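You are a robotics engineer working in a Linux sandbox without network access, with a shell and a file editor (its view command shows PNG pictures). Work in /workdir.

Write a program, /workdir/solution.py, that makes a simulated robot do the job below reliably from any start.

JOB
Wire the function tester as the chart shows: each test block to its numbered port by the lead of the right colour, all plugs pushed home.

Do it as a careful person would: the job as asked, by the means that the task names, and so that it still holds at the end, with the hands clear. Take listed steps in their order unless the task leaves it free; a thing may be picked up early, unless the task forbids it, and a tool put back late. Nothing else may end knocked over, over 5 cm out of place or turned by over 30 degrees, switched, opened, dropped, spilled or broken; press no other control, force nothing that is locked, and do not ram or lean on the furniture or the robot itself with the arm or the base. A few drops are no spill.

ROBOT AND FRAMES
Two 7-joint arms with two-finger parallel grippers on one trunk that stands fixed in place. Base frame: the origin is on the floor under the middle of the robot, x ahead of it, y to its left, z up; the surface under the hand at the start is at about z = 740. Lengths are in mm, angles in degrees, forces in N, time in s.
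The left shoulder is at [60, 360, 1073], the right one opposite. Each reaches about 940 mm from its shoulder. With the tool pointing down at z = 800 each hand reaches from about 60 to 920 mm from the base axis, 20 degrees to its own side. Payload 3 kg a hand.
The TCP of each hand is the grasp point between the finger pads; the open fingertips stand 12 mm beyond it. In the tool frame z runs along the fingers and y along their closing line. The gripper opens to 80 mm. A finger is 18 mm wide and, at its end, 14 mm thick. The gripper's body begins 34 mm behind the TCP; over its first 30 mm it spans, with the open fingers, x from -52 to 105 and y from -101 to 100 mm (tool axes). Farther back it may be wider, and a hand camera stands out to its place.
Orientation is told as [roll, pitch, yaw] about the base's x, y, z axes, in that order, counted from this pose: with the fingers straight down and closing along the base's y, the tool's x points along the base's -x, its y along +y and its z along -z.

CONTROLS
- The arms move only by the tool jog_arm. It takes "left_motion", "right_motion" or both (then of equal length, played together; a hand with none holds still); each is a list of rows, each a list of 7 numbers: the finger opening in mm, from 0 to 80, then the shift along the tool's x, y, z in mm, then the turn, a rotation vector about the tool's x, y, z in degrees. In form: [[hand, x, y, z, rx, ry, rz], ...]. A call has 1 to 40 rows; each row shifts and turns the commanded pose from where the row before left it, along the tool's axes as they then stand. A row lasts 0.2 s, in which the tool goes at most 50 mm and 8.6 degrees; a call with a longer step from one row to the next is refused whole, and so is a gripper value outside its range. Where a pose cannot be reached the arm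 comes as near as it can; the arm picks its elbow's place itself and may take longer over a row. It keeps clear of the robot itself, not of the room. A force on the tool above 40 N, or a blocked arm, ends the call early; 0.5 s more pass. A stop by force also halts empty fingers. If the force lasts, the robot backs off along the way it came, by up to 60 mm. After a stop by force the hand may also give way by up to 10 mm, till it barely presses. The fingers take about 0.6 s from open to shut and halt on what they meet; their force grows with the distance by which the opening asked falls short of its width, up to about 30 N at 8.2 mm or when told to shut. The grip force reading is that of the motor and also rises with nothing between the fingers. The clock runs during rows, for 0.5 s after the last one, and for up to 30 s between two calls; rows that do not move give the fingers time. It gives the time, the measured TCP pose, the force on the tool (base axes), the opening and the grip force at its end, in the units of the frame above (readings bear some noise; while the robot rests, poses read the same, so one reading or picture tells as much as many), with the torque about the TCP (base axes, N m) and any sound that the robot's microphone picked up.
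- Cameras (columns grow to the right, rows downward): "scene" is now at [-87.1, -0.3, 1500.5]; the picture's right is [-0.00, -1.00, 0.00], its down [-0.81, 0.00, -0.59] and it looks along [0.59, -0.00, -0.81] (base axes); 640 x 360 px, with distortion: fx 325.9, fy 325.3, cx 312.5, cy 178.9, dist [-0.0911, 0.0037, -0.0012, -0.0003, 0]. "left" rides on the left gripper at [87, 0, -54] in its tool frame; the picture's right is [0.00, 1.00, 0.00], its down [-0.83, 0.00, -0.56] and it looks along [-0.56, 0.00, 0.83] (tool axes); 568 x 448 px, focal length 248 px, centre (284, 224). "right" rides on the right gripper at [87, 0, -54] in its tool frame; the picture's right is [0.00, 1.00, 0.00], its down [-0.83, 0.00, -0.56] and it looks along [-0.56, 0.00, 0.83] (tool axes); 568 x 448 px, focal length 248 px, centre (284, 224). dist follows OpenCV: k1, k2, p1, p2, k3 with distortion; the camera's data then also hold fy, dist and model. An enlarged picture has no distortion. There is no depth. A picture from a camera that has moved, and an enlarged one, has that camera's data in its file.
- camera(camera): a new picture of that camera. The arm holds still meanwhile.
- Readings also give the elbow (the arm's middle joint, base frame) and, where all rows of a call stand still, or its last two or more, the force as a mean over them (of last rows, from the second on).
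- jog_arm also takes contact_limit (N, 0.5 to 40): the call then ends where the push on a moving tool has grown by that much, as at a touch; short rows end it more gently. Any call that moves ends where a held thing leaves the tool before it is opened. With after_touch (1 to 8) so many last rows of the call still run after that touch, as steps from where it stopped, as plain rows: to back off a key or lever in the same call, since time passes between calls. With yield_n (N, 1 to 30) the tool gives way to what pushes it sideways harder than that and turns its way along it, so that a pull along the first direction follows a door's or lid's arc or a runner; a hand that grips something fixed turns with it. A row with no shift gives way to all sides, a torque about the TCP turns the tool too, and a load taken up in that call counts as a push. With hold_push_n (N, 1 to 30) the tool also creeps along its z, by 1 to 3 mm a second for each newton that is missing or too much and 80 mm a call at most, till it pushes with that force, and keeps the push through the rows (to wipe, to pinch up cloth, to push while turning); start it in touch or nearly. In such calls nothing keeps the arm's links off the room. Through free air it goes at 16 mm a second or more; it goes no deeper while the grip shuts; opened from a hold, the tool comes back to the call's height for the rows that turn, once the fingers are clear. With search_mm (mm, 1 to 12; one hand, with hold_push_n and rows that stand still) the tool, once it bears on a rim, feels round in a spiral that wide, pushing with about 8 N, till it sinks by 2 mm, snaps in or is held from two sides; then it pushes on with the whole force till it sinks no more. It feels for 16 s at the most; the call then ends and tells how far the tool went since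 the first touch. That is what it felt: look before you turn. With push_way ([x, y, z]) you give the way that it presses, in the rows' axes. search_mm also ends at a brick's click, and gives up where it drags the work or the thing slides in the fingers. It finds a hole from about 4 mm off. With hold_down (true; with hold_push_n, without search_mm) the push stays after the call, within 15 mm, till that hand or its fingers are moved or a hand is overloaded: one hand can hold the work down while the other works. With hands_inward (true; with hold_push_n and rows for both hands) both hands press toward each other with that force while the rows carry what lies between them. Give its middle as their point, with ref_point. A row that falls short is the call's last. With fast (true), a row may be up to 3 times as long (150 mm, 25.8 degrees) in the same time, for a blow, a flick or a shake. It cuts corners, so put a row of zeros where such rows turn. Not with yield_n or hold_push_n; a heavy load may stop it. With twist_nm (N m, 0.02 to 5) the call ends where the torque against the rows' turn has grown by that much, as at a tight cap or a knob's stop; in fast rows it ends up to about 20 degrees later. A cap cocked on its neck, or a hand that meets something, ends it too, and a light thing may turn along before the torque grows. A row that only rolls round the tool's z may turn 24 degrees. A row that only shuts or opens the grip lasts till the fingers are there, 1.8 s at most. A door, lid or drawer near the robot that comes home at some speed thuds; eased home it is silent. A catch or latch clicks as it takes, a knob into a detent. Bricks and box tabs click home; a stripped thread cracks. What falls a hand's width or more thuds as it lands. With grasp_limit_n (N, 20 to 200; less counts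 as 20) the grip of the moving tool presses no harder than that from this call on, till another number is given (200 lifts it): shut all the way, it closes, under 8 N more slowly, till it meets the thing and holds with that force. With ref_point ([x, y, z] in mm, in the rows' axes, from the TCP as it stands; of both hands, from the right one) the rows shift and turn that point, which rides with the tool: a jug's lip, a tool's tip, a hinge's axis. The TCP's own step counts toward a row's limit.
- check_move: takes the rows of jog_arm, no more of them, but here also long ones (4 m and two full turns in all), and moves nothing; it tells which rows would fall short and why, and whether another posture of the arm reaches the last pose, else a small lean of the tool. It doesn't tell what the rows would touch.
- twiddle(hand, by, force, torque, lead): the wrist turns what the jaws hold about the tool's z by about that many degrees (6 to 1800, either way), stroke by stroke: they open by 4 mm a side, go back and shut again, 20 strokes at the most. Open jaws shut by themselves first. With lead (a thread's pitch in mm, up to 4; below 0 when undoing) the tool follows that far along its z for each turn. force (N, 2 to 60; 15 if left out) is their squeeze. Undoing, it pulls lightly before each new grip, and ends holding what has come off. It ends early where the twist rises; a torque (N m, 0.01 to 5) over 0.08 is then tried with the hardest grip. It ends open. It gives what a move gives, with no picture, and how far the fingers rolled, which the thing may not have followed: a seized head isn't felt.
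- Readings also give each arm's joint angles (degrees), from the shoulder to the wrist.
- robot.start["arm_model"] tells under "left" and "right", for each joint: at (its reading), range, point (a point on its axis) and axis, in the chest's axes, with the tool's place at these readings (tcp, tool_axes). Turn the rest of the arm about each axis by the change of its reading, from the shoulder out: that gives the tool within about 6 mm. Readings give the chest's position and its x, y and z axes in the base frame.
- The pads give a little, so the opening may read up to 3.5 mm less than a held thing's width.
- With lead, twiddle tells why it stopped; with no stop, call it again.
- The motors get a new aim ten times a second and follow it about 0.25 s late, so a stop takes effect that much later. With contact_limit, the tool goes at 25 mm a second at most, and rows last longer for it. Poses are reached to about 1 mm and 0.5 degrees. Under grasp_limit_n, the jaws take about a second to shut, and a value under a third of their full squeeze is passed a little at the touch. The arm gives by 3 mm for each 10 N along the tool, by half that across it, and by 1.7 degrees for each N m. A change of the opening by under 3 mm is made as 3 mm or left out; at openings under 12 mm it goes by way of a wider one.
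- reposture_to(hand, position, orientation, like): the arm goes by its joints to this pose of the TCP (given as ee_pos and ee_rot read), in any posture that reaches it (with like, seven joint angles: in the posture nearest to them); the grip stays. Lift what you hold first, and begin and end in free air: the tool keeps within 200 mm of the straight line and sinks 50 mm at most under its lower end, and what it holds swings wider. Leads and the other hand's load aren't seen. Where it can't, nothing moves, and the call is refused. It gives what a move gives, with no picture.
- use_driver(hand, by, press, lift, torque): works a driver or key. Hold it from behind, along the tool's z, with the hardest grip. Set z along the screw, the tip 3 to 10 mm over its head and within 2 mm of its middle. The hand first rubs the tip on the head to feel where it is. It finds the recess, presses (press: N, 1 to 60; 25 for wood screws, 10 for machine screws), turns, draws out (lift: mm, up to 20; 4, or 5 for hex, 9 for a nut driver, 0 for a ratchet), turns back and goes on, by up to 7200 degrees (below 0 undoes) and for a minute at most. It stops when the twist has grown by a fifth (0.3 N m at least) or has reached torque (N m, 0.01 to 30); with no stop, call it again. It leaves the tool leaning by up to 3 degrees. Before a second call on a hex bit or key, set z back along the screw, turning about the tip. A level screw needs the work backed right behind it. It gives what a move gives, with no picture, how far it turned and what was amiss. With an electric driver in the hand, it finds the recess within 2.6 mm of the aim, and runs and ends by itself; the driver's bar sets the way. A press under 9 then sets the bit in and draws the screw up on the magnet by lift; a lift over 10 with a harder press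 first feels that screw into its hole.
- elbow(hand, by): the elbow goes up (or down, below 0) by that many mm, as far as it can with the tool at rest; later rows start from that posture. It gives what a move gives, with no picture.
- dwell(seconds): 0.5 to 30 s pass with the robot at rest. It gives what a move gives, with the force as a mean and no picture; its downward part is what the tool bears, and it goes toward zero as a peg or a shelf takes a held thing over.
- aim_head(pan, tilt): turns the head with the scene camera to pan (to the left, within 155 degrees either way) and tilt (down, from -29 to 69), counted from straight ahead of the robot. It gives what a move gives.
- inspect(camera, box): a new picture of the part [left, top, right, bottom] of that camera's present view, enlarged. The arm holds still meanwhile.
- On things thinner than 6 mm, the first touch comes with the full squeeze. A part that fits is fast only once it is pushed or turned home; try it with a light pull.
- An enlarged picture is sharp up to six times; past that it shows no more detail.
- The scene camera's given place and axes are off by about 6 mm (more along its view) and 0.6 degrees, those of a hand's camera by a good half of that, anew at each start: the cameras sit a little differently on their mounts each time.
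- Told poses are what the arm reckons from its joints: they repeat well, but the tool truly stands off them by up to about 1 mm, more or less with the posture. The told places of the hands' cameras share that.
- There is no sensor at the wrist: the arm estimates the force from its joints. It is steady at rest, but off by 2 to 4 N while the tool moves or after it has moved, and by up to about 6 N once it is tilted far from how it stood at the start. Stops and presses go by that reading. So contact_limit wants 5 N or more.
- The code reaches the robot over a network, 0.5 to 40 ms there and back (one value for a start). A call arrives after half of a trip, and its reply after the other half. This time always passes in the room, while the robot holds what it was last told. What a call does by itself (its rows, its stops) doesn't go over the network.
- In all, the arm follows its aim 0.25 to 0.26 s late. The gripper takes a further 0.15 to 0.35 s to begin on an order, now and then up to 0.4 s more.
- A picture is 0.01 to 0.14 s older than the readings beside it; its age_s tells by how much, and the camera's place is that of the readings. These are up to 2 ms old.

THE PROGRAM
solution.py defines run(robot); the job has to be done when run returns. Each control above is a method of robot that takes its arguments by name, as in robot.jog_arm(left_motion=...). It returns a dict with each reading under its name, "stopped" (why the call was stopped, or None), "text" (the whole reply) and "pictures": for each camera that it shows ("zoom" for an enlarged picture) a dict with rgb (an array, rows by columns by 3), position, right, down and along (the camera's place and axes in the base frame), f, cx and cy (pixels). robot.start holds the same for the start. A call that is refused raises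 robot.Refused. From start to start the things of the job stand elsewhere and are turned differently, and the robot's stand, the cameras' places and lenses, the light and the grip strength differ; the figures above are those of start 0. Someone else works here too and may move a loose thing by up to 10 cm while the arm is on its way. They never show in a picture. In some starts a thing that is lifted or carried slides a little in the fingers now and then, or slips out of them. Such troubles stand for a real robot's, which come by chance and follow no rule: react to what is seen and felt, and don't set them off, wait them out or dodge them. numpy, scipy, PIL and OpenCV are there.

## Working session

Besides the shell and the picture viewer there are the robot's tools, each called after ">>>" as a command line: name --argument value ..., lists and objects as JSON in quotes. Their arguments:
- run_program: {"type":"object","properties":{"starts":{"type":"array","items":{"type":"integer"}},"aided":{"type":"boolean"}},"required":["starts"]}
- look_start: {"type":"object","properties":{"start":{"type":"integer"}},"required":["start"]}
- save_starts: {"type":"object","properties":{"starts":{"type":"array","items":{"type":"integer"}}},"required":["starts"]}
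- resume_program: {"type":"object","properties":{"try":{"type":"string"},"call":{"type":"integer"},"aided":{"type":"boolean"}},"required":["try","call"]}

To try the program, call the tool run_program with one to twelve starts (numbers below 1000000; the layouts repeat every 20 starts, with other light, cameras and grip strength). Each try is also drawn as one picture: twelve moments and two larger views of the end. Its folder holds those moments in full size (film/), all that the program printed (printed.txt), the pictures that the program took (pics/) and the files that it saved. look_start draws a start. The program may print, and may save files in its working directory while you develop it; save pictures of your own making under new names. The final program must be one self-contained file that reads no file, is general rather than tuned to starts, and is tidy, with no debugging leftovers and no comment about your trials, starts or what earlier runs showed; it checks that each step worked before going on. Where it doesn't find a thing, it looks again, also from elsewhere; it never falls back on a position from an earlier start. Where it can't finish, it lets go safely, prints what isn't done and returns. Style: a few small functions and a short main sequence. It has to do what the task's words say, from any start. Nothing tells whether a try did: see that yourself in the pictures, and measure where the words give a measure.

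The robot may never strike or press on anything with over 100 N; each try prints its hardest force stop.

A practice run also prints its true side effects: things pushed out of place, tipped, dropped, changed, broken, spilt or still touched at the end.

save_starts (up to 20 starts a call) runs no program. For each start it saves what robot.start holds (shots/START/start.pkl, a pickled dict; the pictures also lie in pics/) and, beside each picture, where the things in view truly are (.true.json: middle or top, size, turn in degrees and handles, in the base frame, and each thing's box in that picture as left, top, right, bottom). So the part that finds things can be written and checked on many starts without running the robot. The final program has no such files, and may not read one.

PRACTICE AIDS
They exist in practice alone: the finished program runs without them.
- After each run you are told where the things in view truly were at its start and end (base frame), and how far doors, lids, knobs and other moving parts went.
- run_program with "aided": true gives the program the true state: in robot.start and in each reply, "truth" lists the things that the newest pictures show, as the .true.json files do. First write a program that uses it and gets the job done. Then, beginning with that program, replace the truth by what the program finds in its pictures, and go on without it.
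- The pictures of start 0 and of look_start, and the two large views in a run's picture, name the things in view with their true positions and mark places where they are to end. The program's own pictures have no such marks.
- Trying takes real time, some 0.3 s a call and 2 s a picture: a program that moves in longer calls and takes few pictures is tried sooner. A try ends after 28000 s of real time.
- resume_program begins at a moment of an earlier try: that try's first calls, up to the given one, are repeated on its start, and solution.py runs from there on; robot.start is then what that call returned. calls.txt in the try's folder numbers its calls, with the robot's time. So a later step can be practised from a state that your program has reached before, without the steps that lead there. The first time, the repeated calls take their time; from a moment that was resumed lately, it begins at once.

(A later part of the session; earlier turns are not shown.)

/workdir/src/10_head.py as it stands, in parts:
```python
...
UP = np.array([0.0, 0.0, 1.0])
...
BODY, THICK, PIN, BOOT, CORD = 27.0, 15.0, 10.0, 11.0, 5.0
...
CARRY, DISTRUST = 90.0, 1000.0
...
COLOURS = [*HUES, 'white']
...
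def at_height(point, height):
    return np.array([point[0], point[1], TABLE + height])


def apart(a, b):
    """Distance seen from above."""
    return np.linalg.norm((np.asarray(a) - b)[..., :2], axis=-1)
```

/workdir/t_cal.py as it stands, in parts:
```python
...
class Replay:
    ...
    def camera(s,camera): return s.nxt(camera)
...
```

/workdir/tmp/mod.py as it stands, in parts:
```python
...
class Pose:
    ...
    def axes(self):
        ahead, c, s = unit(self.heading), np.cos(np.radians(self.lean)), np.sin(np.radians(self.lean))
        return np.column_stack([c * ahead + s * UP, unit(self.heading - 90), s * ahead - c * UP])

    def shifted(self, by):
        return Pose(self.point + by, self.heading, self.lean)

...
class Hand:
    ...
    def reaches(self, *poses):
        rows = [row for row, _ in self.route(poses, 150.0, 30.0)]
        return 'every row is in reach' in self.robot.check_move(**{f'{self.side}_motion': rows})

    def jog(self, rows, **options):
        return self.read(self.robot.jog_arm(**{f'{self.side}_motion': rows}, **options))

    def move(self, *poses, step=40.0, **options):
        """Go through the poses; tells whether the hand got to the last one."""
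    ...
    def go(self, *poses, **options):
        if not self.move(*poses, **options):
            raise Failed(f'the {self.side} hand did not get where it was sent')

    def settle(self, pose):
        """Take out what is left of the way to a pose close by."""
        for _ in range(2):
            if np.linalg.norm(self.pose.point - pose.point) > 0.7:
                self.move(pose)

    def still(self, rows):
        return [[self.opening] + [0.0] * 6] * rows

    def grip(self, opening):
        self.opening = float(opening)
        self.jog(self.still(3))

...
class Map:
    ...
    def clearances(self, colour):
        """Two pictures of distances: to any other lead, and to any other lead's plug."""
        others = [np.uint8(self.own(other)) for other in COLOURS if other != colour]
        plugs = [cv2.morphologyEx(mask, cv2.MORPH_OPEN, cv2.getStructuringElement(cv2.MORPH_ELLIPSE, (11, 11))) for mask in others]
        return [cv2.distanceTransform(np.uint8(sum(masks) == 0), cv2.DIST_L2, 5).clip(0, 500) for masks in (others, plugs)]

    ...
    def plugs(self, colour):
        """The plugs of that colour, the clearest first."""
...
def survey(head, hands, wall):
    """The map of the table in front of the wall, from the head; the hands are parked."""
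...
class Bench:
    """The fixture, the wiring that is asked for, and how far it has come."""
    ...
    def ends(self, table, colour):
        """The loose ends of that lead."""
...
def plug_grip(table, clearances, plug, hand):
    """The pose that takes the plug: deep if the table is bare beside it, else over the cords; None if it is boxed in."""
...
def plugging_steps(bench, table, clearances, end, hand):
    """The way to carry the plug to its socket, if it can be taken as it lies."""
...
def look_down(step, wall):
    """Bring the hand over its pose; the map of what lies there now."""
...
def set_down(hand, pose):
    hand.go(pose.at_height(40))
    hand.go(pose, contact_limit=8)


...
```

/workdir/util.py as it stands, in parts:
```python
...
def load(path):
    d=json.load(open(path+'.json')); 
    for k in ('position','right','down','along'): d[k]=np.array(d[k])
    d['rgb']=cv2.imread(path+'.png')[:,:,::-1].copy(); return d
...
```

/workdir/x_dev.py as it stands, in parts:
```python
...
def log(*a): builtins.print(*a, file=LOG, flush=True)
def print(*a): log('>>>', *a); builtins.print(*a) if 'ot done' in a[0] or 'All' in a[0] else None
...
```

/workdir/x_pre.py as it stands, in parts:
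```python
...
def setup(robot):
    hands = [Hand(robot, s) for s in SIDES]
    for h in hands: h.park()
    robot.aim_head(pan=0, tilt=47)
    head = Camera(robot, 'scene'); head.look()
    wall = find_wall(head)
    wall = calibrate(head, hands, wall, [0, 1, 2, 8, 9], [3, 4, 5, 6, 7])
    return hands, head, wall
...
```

```bash
cd /workdir && cat src/80_steps.py src/90_main.py x_dev.py mk.sh mkd.sh mkx.sh x_pre.py ms.sh stp.sh
```

```text
# ---------------------------------------------------------------- the steps

def look_down(step, wall):
    """Bring the hand over its pose; the map of what lies there now."""
    step.hand.opening = float(step.opening)
    step.hand.go(step.pose.at_height(150), step.pose.at_height(CARRY))
    picture = step.hand.camera.look()
    sheet = plan_sheet(at_height(step.pose.point, CORD / 2), step.pose.heading, (120, 120))
    return Map(sheet, *picture.sample(sheet.points), picture.position, wall)


def set_down(hand, pose):
    hand.go(pose.at_height(40))
    hand.go(pose, contact_limit=8)


def check_hold(hand, widths):
    if not widths[0] < hand.width < widths[1]:
        raise Failed(f'the {hand.side} hand does not hold what it should')


def let_go(hand, opening):
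    hand.grip(opening)
    hand.move(hand.pose.at_height(CARRY), step=15)


def put_back(hand, pose, opening):
    """Return what the hand may hold to where it came from."""
    if hand.width > 1 and apart(hand.pose.point, pose.point) > 5:
        hand.move(hand.pose.at_height(CARRY), pose.at_height(CARRY), contact_limit=15)
    if hand.width > 1:
        hand.move(hand.pose.at_height(pose.point[2] - TABLE + 3), contact_limit=8)
    let_go(hand, opening)


def push_home(hand, seat, wall):
    """Feel for the hole, push till the plug snaps in, and try it with a light pull."""
    way = (hand.axes.T @ wall.inward).tolist()
    hand.move(seat.shifted(-3 * wall.inward), contact_limit=6)
    heard = hand.reply['text']
    for push, search in ((20, 6), (28, 10)):
        if 'snap' not in heard:
            heard = hand.jog(hand.still(5), hold_push_n=push, push_way=way, search_mm=search)['text']
    if 'snap' not in heard:
        raise Failed('the plug did not snap in')


def plug_in(bench, step):
    hand, colour, wall = step.hand, step.end.colour, bench.wall
    view = look_down(step, wall)
    plugs = [plug for plug in view.plugs(colour)
             if apart(plug.point, step.end.plug.point) < 12 and abs(wrap(plug.heading - step.end.plug.heading)) < 25]
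    pose = plugs and plug_grip(view, view.clearances(colour), plugs[0], hand)
    if not pose or bench.room(pose, GRIP_OPENING) < 0:
        raise Failed(f'the {colour} plug does not lie free where it was seen')
    set_down(hand, pose)
    seat = bench.seat(step.end.socket, hand.pose)
    ready = seat.shifted(-(PIN + 12) * wall.inward)
    hand.grip(0)
    try:
        check_hold(hand, PLUG_WIDTHS)
        hand.go(pose.at_height(CARRY), ready.at_height(CARRY), ready, contact_limit=12)
        check_hold(hand, PLUG_WIDTHS)
        hand.settle(ready)
        push_home(hand, seat, wall)
    except Failed:
        if wall.gap(hand.pose.point) < wall.gap(ready.point):
            hand.move(hand.pose.shifted(-20 * wall.inward), contact_limit=20)
        put_back(hand, pose, GRIP_OPENING)
        raise
    bench.seated.add(step.end.socket)
    let_go(hand, 24)


def lay_out(bench, step):
    hand = step.hand
    middle = look_down(step, bench.wall).cord_across(step.end.colour, step.pose.point, step.pose.heading + 90)
    pose = over_table(middle, step.pose.heading, step.pose.lean, 0.7)
    set_down(hand, pose if bench.room(pose, step.opening) > 0 else step.pose)
    hand.grip(0)
    try:
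        check_hold(hand, CORD_WIDTHS)
        hand.go(pose.at_height(CARRY), step.goal.at_height(CARRY), contact_limit=10)
        check_hold(hand, CORD_WIDTHS)
    except Failed:
        put_back(hand, pose, step.opening)
        raise
    hand.move(step.goal, contact_limit=8)
    let_go(hand, 20)


def rake(bench, step):
    hand = step.hand
    hand.opening = 0.0
    hand.go(step.pose.at_height(150))
    set_down(hand, step.pose)
    hand.go(step.goal, contact_limit=12)
    hand.move(step.goal.shifted(4 * bench.wall.inward).at_height(CARRY), step=15)


# ---------------------------------------------------------------- the job

def read_bench(robot, head, hands):
    """Read the chart and measure the fixture; if that fails, again with the head at other angles."""
    for pan, tilt in ((0, 47), (6, 43), (-6, 51), (12, 47)):
        robot.aim_head(pan=pan, tilt=tilt)
        head.look()
        try:
            wall = find_wall(head)
            wiring, blocks, ports = read_wiring(head, wall)
            return Bench(calibrate(head, hands, wall, blocks, ports), wiring, blocks, ports)
        except Failed as reason:
            print(f'Looking again: {reason}.')
    raise Failed('the chart or the sockets cannot be made out')


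def wire(bench, head, hands):
    for _ in range(60):
        table = survey(head, hands, bench.wall)
        if len(bench.seated) == len(bench.wall.sockets):
            return
        step = next_step(bench, table, hands)
        try:
            step.action(bench, step)
        except Failed as reason:
            print(f'Trying otherwise: {reason}.')
            bench.setbacks.append(step)
        step.hand.park()
    raise Failed('too many steps have failed')


def run(robot):
    head, hands = Camera(robot, 'scene'), [Hand(robot, side) for side in SIDES]
    for hand in hands:
        hand.park()
    try:
        wire(read_bench(robot, head, hands), head, hands)
        print('All leads are plugged in as the chart shows.')
    except Failed as reason:
        print(f'Not done: {reason}.')

# ======== development hooks
import pickle, time, builtins
np.set_printoptions(precision=1, suppress=True, linewidth=220)
LOG = open('log.txt', 'w')
def log(*a): builtins.print(*a, file=LOG, flush=True)
def print(*a): log('>>>', *a); builtins.print(*a) if 'ot done' in a[0] or 'All' in a[0] else None
def save(name, rgb): cv2.imwrite(name + '.jpg', np.uint8(np.clip(rgb, 0, 255))[:, :, ::-1], [1, 92])
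S = dict(n=0, calls=0)
_jog = Hand.jog
def jog(self, rows, **o):
    r = _jog(self, rows, **o)
    extra = [l for l in r['text'].split('\n') if any(k in l for k in ('heard', 'first touch', 'search', 'felt'))]
    log(f"   {r['clock']:.0f}s", self.side[0], len(rows), {k: v for k, v in o.items() if k != 'push_way'} or '', self.pose.point - [0, 0, TABLE], round(self.pose.heading), round(self.pose.lean), 'w', self.width, 'F', self.force, self.joints.astype(int), r['stopped'] or '', *extra)
    return r
Hand.jog = jog
_reaches = Hand.reaches
def reaches(self, *poses):
    rows = [row for row, _ in self.route(poses, 150.0, 30.0)]
    ok = _reaches(self, *poses)
    if not ok: log('  unreach', self.side, poses[1].point, round(poses[1].heading), poses[1].lean, poses[-1].point, round(poses[-1].heading), self.robot.check_move(**{f'{self.side}_motion': rows})['text'][:260])
    return ok
Hand.reaches = reaches
_init = Map.__init__
def init(self, sheet, rgb, valid, eye, wall):
    _init(self, sheet, rgb, valid, eye, wall); self.rgb = rgb
    if rgb.shape[1] < 200:
        pal = np.array([[255,40,40],[255,230,0],[0,200,0],[40,90,255],[255,255,255],[70,70,70]])
        save(f"h{S['n']:02d}", cv2.resize(np.hstack([rgb, np.float32(pal[self.labels])]), None, fx=2, fy=2))
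Map.__init__ = init
_next = next_step
def next_step(bench, table, hands):
    S['n'] += 1; t = time.time(); im = np.uint8(table.rgb).copy()
    pickle.dump(dict(rgb=im.copy(), valid=np.packbits(table.valid), eye=table.eye, sockets=bench.wall.sockets, seated=set(bench.seated), origin=table.sheet.origin), open(f"m{S['n']:02d}.pkl", 'wb'))
    try: step = _next(bench, table, hands)
    except Failed: save(f"m{S['n']:02d}", im); raise
    P = lambda p: tuple(int(v) for v in table.sheet.pixel(p))
    for pose, c in ((step.pose, (255, 0, 255)), (step.goal, (0, 255, 255))):
        w = (step.opening / 2 + 14) * pose.axes[:, 1]
        cv2.line(im, P(pose.point - w), P(pose.point + w), c, 2); cv2.line(im, P(pose.point), P(pose.point + 15 * unit(pose.heading)), c, 1)
    cv2.putText(im, f"{S['n']} {step.action.__name__} {step.end.colour}", (90, 370), 0, 0.9, (255, 255, 0), 2)
    save(f"m{S['n']:02d}", im)
    log(f"STEP {S['n']}", step.action.__name__, step.end.colour, step.end.socket, step.hand.side, 'cost', round(step.cost), 'open', step.opening, step.pose.point - [0, 0, TABLE], round(step.pose.heading), step.pose.lean, '->', step.goal.point - [0, 0, TABLE], round(step.goal.heading), 'gap', round(bench.wall.gap(step.pose.point)), f'{time.time() - t:.1f}s')
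    return step
_survey = survey
def survey(head, hands, wall):
    t = _survey(head, hands, wall); save('end', t.rgb); return t
#!/bin/bash
# mk.sh [main file]: build solution.py from the parts
cd /workdir; cat src/[1-8]*.py ${1:-src/90_main.py} > solution.py; python3 -c "import ast;ast.parse(open('solution.py').read())"
#!/bin/bash
cd /workdir; cat src/*.py x_dev.py $1 > solution.py; python3 -c "import ast;ast.parse(open('solution.py').read())"
#!/bin/bash
cd /workdir; cat src/[1-8]*.py x_pre.py $1 > solution.py; python3 -c "import ast;ast.parse(open('solution.py').read())"

import pickle, time
np.set_printoptions(precision=1, suppress=True, linewidth=200)
LOG = open('log.txt', 'w')
def log(*a): print(*a, file=LOG, flush=True)
def save(name, rgb): cv2.imwrite(name + '.png', np.uint8(rgb[:, :, ::-1]))
def setup(robot):
    hands = [Hand(robot, s) for s in SIDES]
    for h in hands: h.park()
    robot.aim_head(pan=0, tilt=47)
    head = Camera(robot, 'scene'); head.look()
    wall = find_wall(head)
    wall = calibrate(head, hands, wall, [0, 1, 2, 8, 9], [3, 4, 5, 6, 7])
    return hands, head, wall
def tip(lean): return 12 * np.cos(np.radians(lean)) + 9 * abs(np.sin(np.radians(lean)))
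def st(h, what): log(what, h.pose.point - [0, 0, TABLE], round(h.pose.heading, 1), round(h.pose.lean, 1), 'w', h.width, 'F', h.force, h.reply['stopped'], h.joints)
#!/bin/bash
# ms.sh rundir first last [scale cols]
cd /workdir; f=""; for i in $(seq -w $(printf %02d $2) $(printf %02d $3)); do [ -f runs/$1/m$i.jpg ] && f="$f runs/$1/m$i.jpg"; done; [ $3 -ge 90 ] && f="$f runs/$1/end.jpg"; python3 sheet.py tmp/a.png ${5:-3} ${4:-0.5} $f
#!/bin/bash
# stp.sh rundir steps...
d=$1; shift; for n in "$@"; do awk -v n=$n '/^STEP/{p=($2==n)} p' /workdir/runs/$d/log.txt | sed -e 's/{.contact_limit.: \([0-9]*\)}/c\1/' -e "s/  */ /g" -e 's/stopped in row/stop/' | cut -c1-${W:-210}; done
```

View /workdir/start0/pics/000_scene.png

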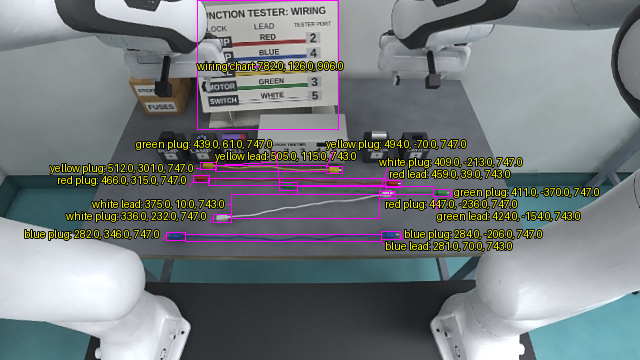

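```bash
cd /workdir && ls runs runs/013_start10 | head -80; cat ins.py; python3 ins.py 013_start10 013_start2 013_start3 013_start7
```

```text
runs:
002_start1
003_start0
004_start0
005_start0
006_start0
007_start0
008_start0
008_start1
008_start2
008_start3
008_start4
008_start5
008_start6
008_start7
008_start8
008_start9
009_start10
009_start11
009_start12
009_start13
009_start14
009_start15
009_start16
009_start17
009_start18
009_start19
009_start8
009_start9
010_start0
011_start0
011_start10
011_start15
011_start3
012_start3
013_start10
013_start2
013_start3
013_start7

runs/013_start10:
calls.txt
end.jpg
film
film.png
h01.jpg
h02.jpg
h03.jpg
h04.jpg
h05.jpg
h06.jpg
h07.jpg
h08.jpg
h09.jpg
h10.jpg
h11.jpg
h12.jpg
h13.jpg
h14.jpg
h15.jpg
h16.jpg
h17.jpg
h19.jpg
log.txt
m01.jpg
m01.pkl
m02.jpg
m02.pkl
m03.jpg
m03.pkl
m04.jpg
m04.pkl
m05.jpg
m05.pkl
m06.jpg
m06.pkl
m07.jpg
m07.pkl
m08.jpg
m08.pkl
import sys,re,numpy as np
# insertion table: grip height, touch and end relative to the planned seat
for d in sys.argv[1:]:
    L=open(f'/workdir/runs/{d}/log.txt').read().split('STEP ')[1:]
    for s in L:
        h=s.split('\n')[0]
        if 'plug_in' not in h or 'hold_push' not in s: continue
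        V=lambda t:np.array(list(map(float,t.split())))
        seat=V(re.findall(r'\[([^\]]*)\]',h)[1]); lines=s.split('\n'); k=[i for i,l in enumerate(lines) if 'hold_push' in l]
        P=lambda l:(V(re.search(r'\[([^\]]*)\]',l).group(1))-seat).round(1)
        print(d[-3:],h.split(' cost')[0].replace('plug_in ',''),'deep' if seat[2]<49.5 else 'shal',P(lines[k[0]-1]),[(str(P(lines[i])),re.search(r'\] (-?\d+ -?\d+) w',lines[i]).group(1)) for i in k],'snap' if 'heard: snap' in s else 'FAIL')
t10 3 red 4 right deep [-8.4  0.9  0.7] [('[-3.5  0.8  3.5]', '0 12'), ('[-3.2  0.8  4. ]', '1 11')] FAIL
t10 4 red 0 left deep [-9.5  0.4  0. ] [('[-1.5  0.7  0.7]', '0 14')] snap
t10 5 red 4 right deep [-9.6  1.   0.8] [('[0.4 1.1 1.2]', '0 14')] snap
t10 7 yellow 2 left deep [-9.   0.6  0.1] [('[0.2 0.8 1.3]', '-1 12')] snap
t10 8 yellow 3 left shal [-11.8   0.2  -0.5] [('[-10.    1.   -8.2]', '0 14'), ('[-9.7  2.1 -7.9]', '-3 13')] FAIL
t10 9 white 9 right deep [-9.8  0.2  0. ] [('[0.  0.4 1.2]', '0 13')] snap
t10 10 white 7 left shal [-9.1 -0.4  0.9] [('[1.  0.8 2.2]', '-1 12')] snap
t10 11 blue 1 left deep [-11.4   0.3  -0.4] [('[-2.3  0.5 -0.1]', '0 14')] snap
t10 12 blue 6 right deep [-9.4  0.6  0.3] [('[-0.1  0.7  0.5]', '0 14')] snap
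t10 13 green 8 right deep [-8.3  0.7  0.1] [('[-2.7  1.3  1.8]', '-2 13'), ('[ 1.5 -1.7  1.8]', '3 12')] snap
t10 14 green 5 left shal [-12.1  -0.1   0.3] [('[-2.   0.5  1.7]', '0 12')] snap
t10 19 yellow 3 left shal [-12.6  -0.1  -0.6] [('[-6.8  0.5 -2.8]', '0 13'), ('[-2.2  0.7 -1.4]', '-2 11')] snap
rt2 5 yellow 2 left deep [-9.8 -1.3 -0.3] [('[-2.4 -1.1 -0.2]', '-1 14')] snap
rt2 6 yellow 3 right shal [-15.9  -0.5  -0.6] [('[-10.1  -0.6   0.7]', '0 13'), ('[-10.   -1.6   1.3]', '2 12')] FAIL
rt2 7 red 4 right deep [-13.9  -0.4  -0.7] [('[-8.6 -0.4  2.6]', '0 13'), ('[-8.4 -0.9  3.4]', '2 11')] FAIL
rt2 9 yellow 3 right shal [-13.8  -0.8  -0.8] [('[-4.4 -0.7 -0.6]', '0 14')] snap
rt2 10 white 7 left deep [-15.5  -0.4  -0.4] [('[-5.8  0.6  0.8]', '-2 13')] snap
rt2 11 green 8 right shal [-13.5   0.6   0.2] [('[-3.1  1.   0.7]', '0 13')] snap
rt2 13 blue 6 right deep [-15.1   0.   -0.6] [('[-6.   0.   0.4]', '0 13')] snap
rt2 15 white 9 right deep [-13.4   1.7  -0.5] [('[-3.6  2.3 -0.1]', '-1 14')] snap
rt2 16 red 4 right deep [-15.1  -0.4  -0.7] [('[-5.8 -0.8 -0.2]', '0 14')] snap
rt2 19 blue 1 left deep [-11.9  -0.7   1. ] [('[-10.1   1.3   3.4]', '-3 10'), ('[-10.    1.8   4.2]', '-5 8')] FAIL
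rt2 21 blue 1 left deep [-13.8  -0.7   0. ] [('[-8.2 -0.2  0.8]', '0 12'), ('[-8.2  0.3  1.1]', '-2 12')] FAIL
rt2 32 red 0 left deep [-12.8  -0.4   0.5] [('[-10.3  -2.    0.6]', '2 15'), ('[-10.4  -0.9   1.2]', '0 13')] FAIL
rt2 38 green 5 left shal [-10.4  -1.    0.1] [('[-8.2  0.8  5.3]', '-1 15'), ('[-8.  -0.4  5.9]', '1 15')] FAIL
rt2 41 green 5 left deep [-10.7  -0.9   1.3] [('[-7.7 -0.8  2.8]', '-1 13'), ('[-6.9 -2.   5.5]', '-1 8')] FAIL
rt2 43 green 5 left deep [-11.8  -0.6   0.2] [('[-9.5 -0.1  1.4]', '-2 14'), ('[-9.7  0.5  2.4]', '-3 13')] FAIL
rt2 45 green 5 right deep [-14.1  -0.8   0.6] [('[-11.3  -1.2   0.8]', '0 14'), ('[-11.   -0.4   1. ]', '1 10')] FAIL
rt2 52 blue 1 left deep [-13.   -1.1   0.8] [('[-7.9 -1.1  1.8]', '0 12'), ('[-8.2 -0.1  2.1]', '-2 12')] FAIL
rt3 9 red 4 right deep [-10.2   1.4   0.9] [('[-1.3  1.9  1.4]', '0 14')] snap
rt3 10 red 0 left deep [-10.4   0.8   0.1] [('[-1.3  1.5  2.2]', '-1 11')] snap
rt3 11 green 8 right deep [-8.6  1.   0.8] [('[0.7 1.4 1.7]', '-1 13')] snap
rt3 12 green 5 left shal [-13.7  -0.8   0.9] [('[-3.5 -0.2  2.7]', '-1 12')] snap
rt3 14 yellow 2 left shal [-15.4   0.4   0.7] [('[-9.7  0.5  2.6]', '0 12'), ('[-9.8  1.4  2.9]', '-2 11')] FAIL
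rt3 15 blue 6 right deep [-10.    1.5   1.7] [('[-0.7  1.3  2.6]', '0 13')] snap
rt3 16 blue 1 left deep [-12.8   1.2   0.5] [('[-3.3  1.2  1.7]', '-1 13')] snap
rt3 18 white 7 left shal [-9.2  0.2  0.5] [('[-0.4  0.4  1. ]', '-1 13')] snap
rt3 19 white 9 right deep [-9.3  0.8  0.3] [('[0.1 1.4 1. ]', '-1 14')] snap
rt7 4 green 8 right deep [-12.    0.4   0.9] [('[-1.9  0.2  1.2]', '0 14')] snap
rt7 5 green 5 left shal [-10.4  -0.6   1.4] [('[-0.6 -0.7  2.1]', '0 13')] snap
rt7 6 yellow 3 right shal [-12.    0.8   1.4] [('[-6.6  1.4 10.2]', '1 14'), ('[ 6.4  2.5 20.1]', '1 11')] FAIL
rt7 7 white 9 right shal [-10.9   0.3  -4.7] [('[-1.1  0.5 -3.6]', '0 12')] snap
rt7 8 yellow 2 left deep [-8.3  0.3  0.6] [('[1.4 0.6 1.6]', '-2 13')] snap
rt7 9 yellow 3 right shal [-12.    0.5   1.3] [('[-2.1  0.5  2.3]', '0 13')] snap
rt7 10 white 7 left shal [-9.6 -0.2  0. ] [('[-1.3 -0.5  0.8]', '0 13')] snap
rt7 11 red 4 right deep [-12.1   0.9   0.7] [('[-6.8  0.8  2.2]', '0 12'), ('[-6.9  1.2  2.5]', '0 10')] FAIL
rt7 12 blue 1 left deep [-11.6   0.2   1.1] [('[-1.8  0.4  1.4]', '0 14')] snap
rt7 13 blue 6 right deep [-10.8   0.3   0.3] [('[-1.2  0.4  0.5]', '1 14')] snap
rt7 18 red 0 left shal [-10.7   0.   -0.6] [('[-0.8  0.4  0.3]', '-1 12')] snap
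rt7 19 red 4 right shal [-12.3  -0.3  -0.4] [('[-6.8 -0.5 10.8]', '2 13'), ('[ 7.6  1.1 20.3]', '0 7')] FAIL
rt7 26 red 4 right deep [-12.5   0.8   0.2] [('[-8.7  0.3  0.9]', '1 13'), ('[-8.4  0.4  2.1]', '0 11')] FAIL
```

```bash
cd /workdir && ls shots/0 shots/0/pics; python3 -c "
import json
d=json.load(open('shots/0/pics/000_scene.true.json'))
d=d if isinstance(d,list) else d
print(type(d))
for t in (d if isinstance(d,list) else d.get('things',d)): print(t)
" | cut -c1-400 | head -40; cat x_t1.py
```

```text
shots/0:
pics
start.pkl

shots/0/pics:
000_left.json
000_left.png
000_left.true.json
000_right.json
000_right.png
000_right.true.json
000_scene.json
000_scene.png
000_scene.true.json
<class 'dict'>
{'name': 'red lead', 'centre': [459.0, 39.0, 743.0], 'corners': [[447.0, -214.0, 747.0], [447.0, -214.0, 747.0], [465.0, 293.0, 747.0], [465.0, 293.0, 747.0]], 'top_z': 747.0, 'box': [208, 178, 385, 185]}
{'name': 'red plug', 'centre': [466.0, 315.0, 747.0], 'size': [15.0, 15.0, 48.0], 'yaw': -91.0, 'tilt': 90, 'foot_top_z': [740.0, 755.0], 'box': [193, 175, 209, 182]}
{'name': 'red plug', 'centre': [447.0, -236.0, 747.0], 'size': [15.0, 15.0, 48.0], 'yaw': -99.0, 'tilt': 90, 'foot_top_z': [740.0, 755.0], 'box': [385, 180, 401, 187]}
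{'name': 'blue lead', 'centre': [281.0, 70.0, 743.0], 'corners': [[282.0, 324.0, 747.0], [284.0, -184.0, 747.0], [284.0, -184.0, 747.0], [282.0, 324.0, 747.0]], 'top_z': 747.0, 'box': [185, 234, 381, 241]}
{'name': 'blue plug', 'centre': [282.0, 346.0, 747.0], 'size': [15.0, 15.0, 48.0], 'yaw': -89.0, 'tilt': 90, 'foot_top_z': [740.0, 755.0], 'box': [166, 232, 185, 240]}
{'name': 'blue plug', 'centre': [284.0, -206.0, 747.0], 'size': [15.0, 15.0, 48.0], 'yaw': -84.0, 'tilt': 90, 'foot_top_z': [740.0, 755.0], 'box': [381, 231, 400, 239]}
{'name': 'yellow lead', 'centre': [505.0, 115.0, 743.0], 'corners': [[495.0, -49.0, 747.0], [495.0, -49.0, 747.0], [511.0, 279.0, 747.0], [511.0, 279.0, 747.0]], 'top_z': 748.0, 'box': [215, 165, 326, 171]}
{'name': 'yellow plug', 'centre': [512.0, 301.0, 747.0], 'size': [15.0, 15.0, 48.0], 'yaw': -103.0, 'tilt': 90, 'foot_top_z': [740.0, 755.0], 'box': [200, 162, 216, 169]}
{'name': 'yellow plug', 'centre': [494.0, -70.0, 747.0], 'size': [15.0, 15.0, 48.0], 'yaw': -81.0, 'tilt': 90, 'foot_top_z': [740.0, 755.0], 'box': [326, 166, 342, 173]}
{'name': 'green lead', 'centre': [424.0, -154.0, 743.0], 'corners': [[413.0, -348.0, 747.0], [413.0, -348.0, 747.0], [438.0, 39.0, 747.0], [438.0, 39.0, 747.0]], 'top_z': 748.0, 'box': [297, 186, 433, 194]}
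{'name': 'green plug', 'centre': [439.0, 61.0, 747.0], 'size': [15.0, 15.0, 48.0], 'yaw': 80.0, 'tilt': 90, 'foot_top_z': [740.0, 755.0], 'box': [279, 182, 297, 190]}
{'name': 'green plug', 'centre': [411.0, -370.0, 747.0], 'size': [15.0, 15.0, 48.0], 'yaw': -134.0, 'tilt': 90, 'foot_top_z': [740.0, 755.0], 'box': [433, 189, 450, 196]}
{'name': 'white lead', 'centre': [375.0, 10.0, 743.0], 'corners': [[339.0, 211.0, 747.0], [406.0, -192.0, 747.0], [406.0, -192.0, 747.0], [339.0, 211.0, 747.0]], 'top_z': 748.0, 'box': [231, 194, 379, 218]}
{'name': 'white plug', 'centre': [336.0, 232.0, 747.0], 'size': [15.0, 15.0, 48.0], 'yaw': 103.0, 'tilt': 90, 'foot_top_z': [740.0, 755.0], 'box': [213, 214, 231, 222]}
{'name': 'white plug', 'centre': [409.0, -213.0, 747.0], 'size': [15.0, 15.0, 48.0], 'yaw': 96.0, 'tilt': 90, 'foot_top_z': [740.0, 755.0], 'box': [379, 191, 395, 198]}
{'name': 'wiring chart', 'centre': [782.0, 126.0, 906.0], 'size': [420.0, 193.0, 331.0], 'yaw': -86.0, 'tilt': 0, 'foot_top_z': [740.0, 1071.0], 'box': [197, 0, 338, 129]}
def run(robot):
    hands, head, wall = setup(robot)
    L, R = hands
    M = survey(head, hands, wall)
    def course(colour, side):
        p = max(M.plugs(colour), key=lambda p: p.point[1] * side)
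        return M.trace(colour, p.point - 24 * unit(p.heading), p.heading + 180)
    # diagonal pinch of yellow, vertical hand, left
    c = course('yellow', 1); p = c[10]; hd = heading_of(c[8] - c[12])
    pose = Pose(at_height(p, tip(0) + 0.7), hd + 55, 0)
    L.grip(50); L.go(pose.at_height(130)); L.go(pose.at_height(50)); L.camera.look()
    L.move(pose, contact_limit=10); st(L, 'down'); L.camera.look()
    L.grip(0); st(L, 'shut'); L.camera.look()
    L.move(pose.at_height(60).shifted(-10 * wall.inward), step=15); st(L, 'up'); L.camera.look()
    q = Pose(at_height(p - 70 * wall.inward, 60), hd, 0)
    L.move(q, step=20); L.camera.look(); L.move(q.at_height(15), step=15); st(L, 'laid'); L.grip(25); L.move(q.at_height(70)); L.camera.look(); L.park()
    # rake red with the right hand, camera toward the wall
    c = course('red', -1); p = c[14]; log('gap', wall.gap(p))
    R.grip(0)
    pose = Pose(at_height(p + 11 * wall.inward, tip(35) + 0.7), wall.heading, 35)
    R.go(pose.at_height(150).shifted(-30 * wall.inward)); R.go(pose.at_height(50)); R.camera.look()
    R.move(pose, contact_limit=10); st(R, 'down'); R.camera.look()
    for k in range(3):
        pose = pose.shifted(-15 * wall.inward)
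        R.move(pose, contact_limit=15); st(R, 'rake'); R.camera.look()
    R.move(pose.at_height(60)); R.camera.look(); R.park()
    head.look(); save('end', head.scan(M.sheet, 3))
```

```bash
cd /workdir && W=260 ./stp.sh 013_start2 19 21; W=260 ./stp.sh 013_start7 19; tail -5 runs/013_start10/printed.txt | cut -c1-600
```

```text
STEP 19 plug_in blue 1 left cost 174 open 28 [327.9 350.3 15.4] 92 15.0 -> [505.7 261.4 48.1] 0 gap 196 0.4s
 667s l 14 [327.8 351. 89.5] 92 15 w 28.1 F [ 1.1 -0.2 -0.6] [ 49 -12 -53 172 -61 29 -33] 
 668s l 2 [325.5 345.2 40.4] 86 15 w 28.1 F [ 0.5 -0.3 -0.2] [ 49 10 -49 169 -67 8 -26] 
 670s l 1 c8 [325.7 345.2 15.2] 86 15 w 28.1 F [ 0.3 -1. 0.1] [ 51 22 -50 165 -71 -2 -18] 
 671s l 3 [325.7 345.1 15.2] 86 15 w 14.5 F [ 0.3 -1. 0.2] [ 51 22 -50 165 -71 -2 -18] 
 686s l 15 c12 [482.5 261.5 48.1] 0 15 w 14.5 F [ 1.3 -0.7 1.1] [ 20 21 3 152 45 -9 -202] 
 687s l 1 [483.7 262. 48.4] 0 15 w 14.5 F [ 1.1 -1. 0.3] [ 21 21 2 151 45 -9 -202] 
 688s l 1 [483.6 261. 47.5] 0 15 w 14.5 F [ 0.9 -2.1 1. ] [ 23 21 0 151 45 -9 -201] 
 689s l 1 c6 [493.8 260.7 49.1] 0 15 w 14.5 F [0.7 0.2 2.9] [ 25 21 -1 150 44 -7 -201] stop 1 (left hand): the force on the tool changed by as much as was asked; the commanded pose now lies on the row's line, as far along as the tool got
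 704s l 5 {'hold_push_n': 20, 'search_mm': 6} [495.6 262.7 51.5] -3 10 w 14.5 F [-1.9 -0.9 0. ] [ 28 19 -8 149 36 1 -198] stop 5 (left hand): it sank and bears again, or is held from two sides; the commanded pose is now the measured one the left tool went sinc
 713s l 5 {'hold_push_n': 28, 'search_mm': 10} [495.7 263.2 52.3] -5 8 w 14.5 F [-1.9 -0.2 0.4] [ 28 19 -9 149 32 3 -197] stop 5 (left hand): it sank and bears again, or is held from two sides; the commanded pose is now the measured one the left tool went sinc
 714s l 1 c20 [476.8 263.2 51.5] -5 8 w 14.5 F [0.4 0.1 0.5] [ 31 18 -10 152 31 1 -195] 
 723s l 13 c15 [324.5 345.7 89.6] 86 15 w 14.5 F [ 0.2 -0.2 0. ] [ 125 35 -86 173 61 26 -117] 
 726s l 2 c8 [325. 345.2 19. ] 86 15 w 14.5 F [ 1.3 -1.1 1.2] [ 91 37 -49 164 88 16 -137] 
 728s l 3 [325. 345.2 19. ] 86 15 w 27.6 F [ 1.2 -1.2 1.3] [ 91 37 -49 164 88 16 -137] 
 729s l 5 [324.5 345.9 89.6] 86 15 w 27.6 F [ 0.3 -0.6 1. ] [ 125 35 -86 173 61 26 -117] 
>>> Trying otherwise: the plug did not snap in.
 731s l 2 [325.5 346. 150.3] 86 15 w 27.6 F [ 2.2 -1. -0.2] [ 137 67 -97 173 66 59 -123] 
 735s l 12 [379.1 539.4 319.8] 180 0 w 27.6 F [ 1.9 -0.4 -0.1] [ 80 64 -123 147 49 84 -71] 
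STEP 21 plug_in blue 1 left cost 155 open 28 [370.3 381.1 15.4] 102 15.0 -> [505.7 261.4 48.1] 0 gap 154 1.1s
 772s l 12 [369.4 381.9 91.2] 102 15 w 28.1 F [ 1.3 -0.8 0.5] [ 9 -3 -14 167 -41 24 -43] 
 773s l 2 [368. 377.1 40.2] 98 15 w 28.1 F [-0.4 -1.4 -0.1] [ 9 10 -15 163 -58 14 -30] 
 775s l 1 c8 [369.2 377. 15. ] 98 15 w 28.1 F [-0.4 -0.3 -0.8] [ 11 17 -18 160 -65 10 -22] 
 776s l 3 [369.2 377. 15. ] 98 15 w 14.5 F [-0.3 -0.3 -0.7] [ 11 17 -18 160 -65 10 -22] 
 788s l 17 c12 [482.7 261.1 47.8] 0 15 w 14.5 F [ 1.8 -0.8 0.2] [ 25 22 -23 145 -80 -8 -94] 
 789s l 1 [484. 260.8 48. ] 0 15 w 14.5 F [ 0.9 -0.7 0. ] [ 24 22 -22 145 -78 -6 -95] 
 790s l 1 [484.1 261.9 47. ] 0 15 w 14.5 F [ 0.6 -0.9 -0.1] [ 25 23 -23 144 -79 -8 -94] 
 791s l 1 c6 [491.9 260.7 48.1] 0 15 w 14.5 F [-0.4 -1.5 0. ] [ 19 22 -17 144 -75 -6 -99] stop 1 (left hand): the force on the tool changed by as much as was asked; the commanded pose now lies on the row's line, as far along as the tool got
 798s l 5 {'hold_push_n': 20, 'search_mm': 6} [497.5 261.2 48.9] 0 12 w 14.5 F [-2. -1.6 -0.8] [ -2 21 4 146 -59 -1 -119] stop 5 (left hand): it sank and bears again, or is held from two sides; the commanded pose is now the measured one the left tool went sinc
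 806s l 5 {'hold_push_n': 28, 'search_mm': 10} [497.5 261.7 49.2] -2 12 w 14.5 F [-1. -1.3 1.2] [ -4 21 6 146 -59 1 -121] stop 5 (left hand): it sank and bears again, or is held from two sides; the commanded pose is now the measured one the left tool went sinc
 807s l 1 c20 [478.3 261.6 49.1] -2 12 w 14.5 F [ 2.2 -0.3 0. ] [ 2 19 0 148 -66 0 -113] 
 816s l 15 c15 [367.5 377.3 90.2] 98 15 w 14.5 F [ 1.1 -0.6 1.1] [ -4 -3 1 167 -42 22 -45] 
 819s l 2 c8 [368.1 377.4 18.1] 98 15 w 14.5 F [ 1.1 -0.8 0.2] [ -3 15 -4 159 -70 14 -19] 
 821s l 3 [367.7 377.5 18.5] 98 15 w 28.3 F [ 0.6 -0.8 1.2] [ -3 15 -4 159 -70 14 -19] 
 822s l 5 [367.4 377.1 90.3] 98 15 w 28.3 F [ 0. -1. 0.1] [ -4 -3 1 168 -42 22 -45] 
>>> Trying otherwise: the plug did not snap in.
 823s l 2 [367.7 376.5 149.8] 98 15 w 28.3 F [-0.2 -0.7 -0.9] [ 0 -18 0 169 -27 33 -57] 
 826s l 11 [379.6 540.6 319.6] 180 0 w 28.3 F [ 1.3 -1.3 0.2] [-18 -32 -10 151 -6 60 -24] 
 unreach left [329. 252.6 755.4] 5 15.0 [505.9 356.6 788.1] 0 left hand would fall short: row 6, 7, 9, 10, 11 (row 6: joint 2, 4 at its end (1 is at the shoulder); short by 49.0 mm and 26.0 degrees; another posture of the arm reaches the last pose)
 unreach right [329. 252.6 755.4] 5 15.0 [505.9 356.6 788.1] 0 right hand would fall short: row 11, 12 (row 11: the arm is stretched; short by 14.0 mm and 0.0 degrees; no clear posture reaches the last pose from here)
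STEP 19 plug_in red 4 right cost 206 open 28 [ 464.8 -159.1 19.9] -128 15.0 -> [604.6 -34.4 51.8] 0 gap 158 0.4s
 730s r 13 [ 463.5 -158.6 89.6] -128 15 w 28.1 F [ 0. 0.6 -0.4] [ 36 16 -8 136 -5 41 -19] 
 731s r 2 [ 462. -156.9 40. ] -119 15 w 28.1 F [ 0.2 -0.5 0.5] [ 35 23 -6 136 -8 33 -24] 
 733s r 1 c8 [ 462.5 -156.8 20. ] -119 15 w 28.1 F [ 0.3 -0.2 -0.7] [ 35 26 -7 135 -9 30 -23] 
 734s r 3 [ 462.5 -156.8 20.1] -119 15 w 14.4 F [ 0.4 -0.2 -0.7] [ 35 26 -7 135 -9 30 -23] 
 746s r 18 c12 [583. -34.4 51. ] 0 15 w 14.4 F [ 1.4 -0.4 0.6] [ 23 35 6 117 -37 18 -115] 
 747s r 1 [583.3 -34.6 52.3] 0 15 w 14.4 F [1.2 0.2 0. ] [ 23 35 7 117 -37 17 -116] 
 747s r 1 [582.2 -34. 51.9] 0 15 w 14.4 F [ 1.3 0.2 -0.2] [ 23 35 6 117 -37 18 -115] 
 749s r 1 c6 [592.3 -34.7 51.4] 0 15 w 14.4 F [ 0.9 -1.3 -0.1] [ 22 36 7 116 -37 18 -117] stop 1 (right hand): the force on the tool changed by as much as was asked; the commanded pose now lies on the row's line, as far along as the tool got
 761s r 5 {'hold_push_n': 20, 'search_mm': 6} [597.8 -34.9 62.6] 2 13 w 14.4 F [-3.2 0.5 -0.2] [ 19 35 10 115 -35 21 -121] stop 5 (right hand): it sank and bears again, or is held from two sides; the commanded pose is now the measured one the right tool went s
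 771s r 5 {'hold_push_n': 28, 'search_mm': 10} [612.2 -33.3 72.1] 0 7 w 14.4 F [-1.7 -0.9 -1.2] [ 14 37 16 108 -28 32 -129] stop 5 (right hand): it sank and bears again, or is held from two sides; the commanded pose is now the measured one the right tool went 
 773s r 1 c20 [592.6 -33.6 71.4] 1 7 w 14.4 F [ 0.9 -0.9 -1.2] [ 13 35 18 113 -27 29 -128] 
 781s r 17 c15 [ 461.5 -156.2 89.3] -119 15 w 14.4 F [ 1. 0.6 -1. ] [ 29 15 -1 137 -11 39 -21] 
 784s r 2 c8 [ 461. -155.8 31.2] -119 15 w 14.4 F [-0.7 0.3 -0.7] [ 31 24 -3 136 -12 32 -20] stop 2 (right hand): the force on the tool changed by as much as was asked; the commanded pose now lies on the row's line, as far along as the tool got
 786s r 3 [ 461.1 -155.8 31.2] -119 15 w 28.4 F [-0.9 0.2 -0.5] [ 31 24 -2 136 -12 32 -21] 
 787s r 4 [ 460.9 -156.4 90.5] -119 15 w 28.4 F [-1.1 0.6 -0.7] [ 30 15 -2 137 -11 40 -22] 
>>> Trying otherwise: the plug did not snap in.
 788s r 2 [ 460.7 -155.7 149.3] -119 15 w 28.4 F [-0.1 0.3 -0.7] [ 30 6 -1 138 -10 47 -23] 
 791s r 11 [ 378.3 -539.5 321.2] -180 0 w 28.4 F [ 0.6 0.7 -1.5] [ -2 -35 -25 150 -16 62 -15] 
All leads are plugged in as the chart shows.
```

```bash
cd /workdir && cat > x_t2.py <<'EOF'
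def truth(hand, colour, look=False):
    r = hand.robot.camera(camera=hand.side) if look else hand.reply
    ps = [t for t in r.get('truth', []) if t['name'] == colour + ' plug']
    if not ps: return 'none'
    t = min(ps, key=lambda t: np.linalg.norm(np.array(t['centre']) - hand.pose.point))
    return t['centre'], np.array(t['centre']) - hand.pose.point, t['yaw'], t['tilt'], t['foot_top_z']
def sh(hand, what, colour, seat, look=False):
    heard = [l for l in hand.reply['text'].split('\n') if 'heard' in l]
    log(what, hand.pose.point - seat.point, round(hand.pose.heading, 1), round(hand.pose.lean, 1), 'w', hand.width, 'F', hand.force, 'T', np.array(hand.reply[hand.side + '_ft_torque']) * 100, (hand.reply['stopped'] or '')[:40], *heard, '|', *truth(hand, colour, look))
def run(robot):
    hands, head, wall = setup(robot)
    bench = Bench(wall, {'red':[0,4],'blue':[1,6],'yellow':[2,3],'green':[5,8],'white':[7,9]}, [0, 1, 2, 8, 9], [3, 4, 5, 6, 7])
    table = survey(head, hands, wall)
    cl = {c: table.clearances(c) for c in COLOURS}
    steps = [s for c in COLOURS for e in bench.ends(table, c) for h in hands for s in plugging_steps(bench, table, cl[c], e, h)]
    step = next(s for s in sorted(steps, key=lambda s: s.cost) if s.hand.reaches(s.pose.at_height(150), s.pose, s.pose.at_height(CARRY), s.goal.at_height(CARRY), s.goal))
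    hand, colour = step.hand, step.end.colour
    view = look_down(step, wall)
    plug = min(view.plugs(colour), key=lambda p: apart(p.point, step.end.plug.point))
    log(colour, step.end.socket, wall.sockets[step.end.socket], wall.heading, 'seen', plug.point, plug.heading)
    pose = plug_grip(view, view.clearances(colour), plug, hand)
    set_down(hand, pose)
    seat = bench.seat(step.end.socket, hand.pose)
    log('seat', seat.point, 'pose', pose.point, pose.heading)
    sh(hand, 'down', colour, pose, True)
    hand.grip(0); sh(hand, 'grip', colour, pose, True)
    ready = seat.shifted(-(PIN + 12) * wall.inward)
    hand.go(pose.at_height(CARRY), ready.at_height(CARRY), ready); hand.settle(ready)
    sh(hand, 'ready', colour, seat, True)
    def stepin(d):
        way = hand.axes.T @ wall.inward * d
        hand.jog([[0.0, *map(float, way), 0, 0, 0]] + hand.still(3))
    for dz in (0, 1.5, -1.5, 3):
        hand.move(seat.shifted(-15 * wall.inward + dz * UP)); hand.settle(seat.shifted(-15 * wall.inward + dz * UP))
        sh(hand, f'near {dz}', colour, seat, True)
        for k in range(12):
            stepin(2.0); sh(hand, f' in {k}', colour, seat)
            if hand.force @ wall.inward < -28: break
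        sh(hand, 'pushed', colour, seat, True)
        for k in range(14):
            stepin(-2.0); sh(hand, f' out {k}', colour, seat)
        sh(hand, 'out', colour, seat, True)
EOF
./mkx.sh x_t2.py
```

```text
(no output)
```

>>> run_program --starts '[10,2]' --aided true

```text
start 10: the program ran to its end; ended at 197 s after 170 calls; force stops 0; side effects: test red lead b is still touched; picture: runs/014_start10/film.png
truly, at the start (base frame, mm): red lead middle [453.0, 107.0, 743.0]; red plug middle [452.0, 383.0, 747.0], turned -90.0 degrees; red plug middle [449.0, -168.0, 747.0], turned -97.0 degrees; blue lead middle [343.0, 153.0, 743.0]; blue plug middle [376.0, 427.0, 747.0], turned -95.0 degrees; blue plug middle [314.0, -121.0, 747.0], turned -90.0 degrees; yellow lead middle [507.0, 117.0, 743.0]; yellow plug middle [481.0, 301.0, 747.0], turned -93.0 degrees; yellow plug middle [530.0, -67.0, 747.0], turned -70.0 degrees; green lead middle [358.0, 1.0, 743.0]; green plug middle [367.0, 216.0, 747.0], turned -92.0 degrees; green plug middle [353.0, -215.0, 747.0], turned -96.0 degrees; white lead middle [408.0, -115.0, 743.0]; white plug middle [436.0, 109.0, 747.0], turned -98.0 degrees; white plug middle [375.0, -339.0, 747.0], turned -91.0 degrees; wiring chart middle [832.0, -25.0, 906.0], turned -84.0 degrees
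truly, at the end (base frame, mm): red lead middle [453.0, 131.0, 755.0]; red plug middle [437.0, 376.0, 747.0], turned 0.0 degrees; red plug middle [538.0, 64.0, 783.0], turned -4.0 degrees; blue lead middle [343.0, 153.0, 743.0]; blue plug middle [376.0, 427.0, 747.0], turned -95.0 degrees; blue plug middle [314.0, -121.0, 747.0], turned -90.0 degrees; yellow lead middle [507.0, 117.0, 743.0]; yellow plug middle [481.0, 301.0, 747.0], turned -93.0 degrees; yellow plug middle [530.0, -67.0, 747.0], turned -70.0 degrees; green lead middle [358.0, 1.0, 743.0]; green plug middle [367.0, 216.0, 747.0], turned -92.0 degrees; green plug middle [353.0, -215.0, 747.0], turned -96.0 degrees; white lead middle [408.0, -115.0, 743.0]; white plug middle [436.0, 109.0, 747.0], turned -92.0 degrees; white plug middle [375.0, -339.0, 747.0], turned -87.0 degrees; wiring chart middle [832.0, -25.0, 906.0], turned -84.0 degrees

start 2: the program ran to its end; ended at 189 s after 162 calls; force stops 0; side effects: test white lead b is still touched; picture: runs/014_start2/film.png
truly, at the start (base frame, mm): red lead middle [421.0, -88.0, 743.0]; red plug middle [404.0, 187.0, 747.0], turned -86.0 degrees; red plug middle [433.0, -364.0, 747.0], turned -94.0 degrees; blue lead middle [281.0, 104.0, 743.0]; blue plug middle [282.0, 380.0, 747.0], turned -89.0 degrees; blue plug middle [285.0, -172.0, 747.0], turned -84.0 degrees; yellow lead middle [456.0, 12.0, 743.0]; yellow plug middle [460.0, 198.0, 747.0], turned -102.0 degrees; yellow plug middle [448.0, -174.0, 747.0], turned -80.0 degrees; green lead middle [320.0, 13.0, 743.0]; green plug middle [302.0, 228.0, 747.0], turned -84.0 degrees; green plug middle [344.0, -202.0, 747.0], turned -89.0 degrees; white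 lead middle [378.0, -18.0, 743.0]; white plug middle [364.0, 207.0, 747.0], turned -87.0 degrees; white plug middle [388.0, -244.0, 747.0], turned -80.0 degrees; wiring chart middle [767.0, -86.0, 906.0], turned -92.0 degrees
truly, at the end (base frame, mm): red lead middle [421.0, -88.0, 743.0]; red plug middle [404.0, 187.0, 747.0], turned -86.0 degrees; red plug middle [433.0, -364.0, 747.0], turned -94.0 degrees; blue lead middle [281.0, 104.0, 743.0]; blue plug middle [282.0, 380.0, 747.0], turned -89.0 degrees; blue plug middle [285.0, -172.0, 747.0], turned -84.0 degrees; yellow lead middle [456.0, 12.0, 743.0]; yellow plug middle [460.0, 198.0, 747.0], turned -102.0 degrees; yellow plug middle [448.0, -174.0, 747.0], turned -80.0 degrees; green lead middle [320.0, 13.0, 743.0]; green plug middle [302.0, 228.0, 747.0], turned -84.0 degrees; green plug middle [344.0, -202.0, 747.0], turned -89.0 degrees; white lead middle [388.0, -204.0, 752.0]; white plug middle [369.0, 17.0, 747.0], turned -7.0 degrees; white plug middle [482.0, -362.0, 783.0], turned 134.0 degrees; wiring chart middle [767.0, -86.0, 906.0], turned -92.0 degrees
```

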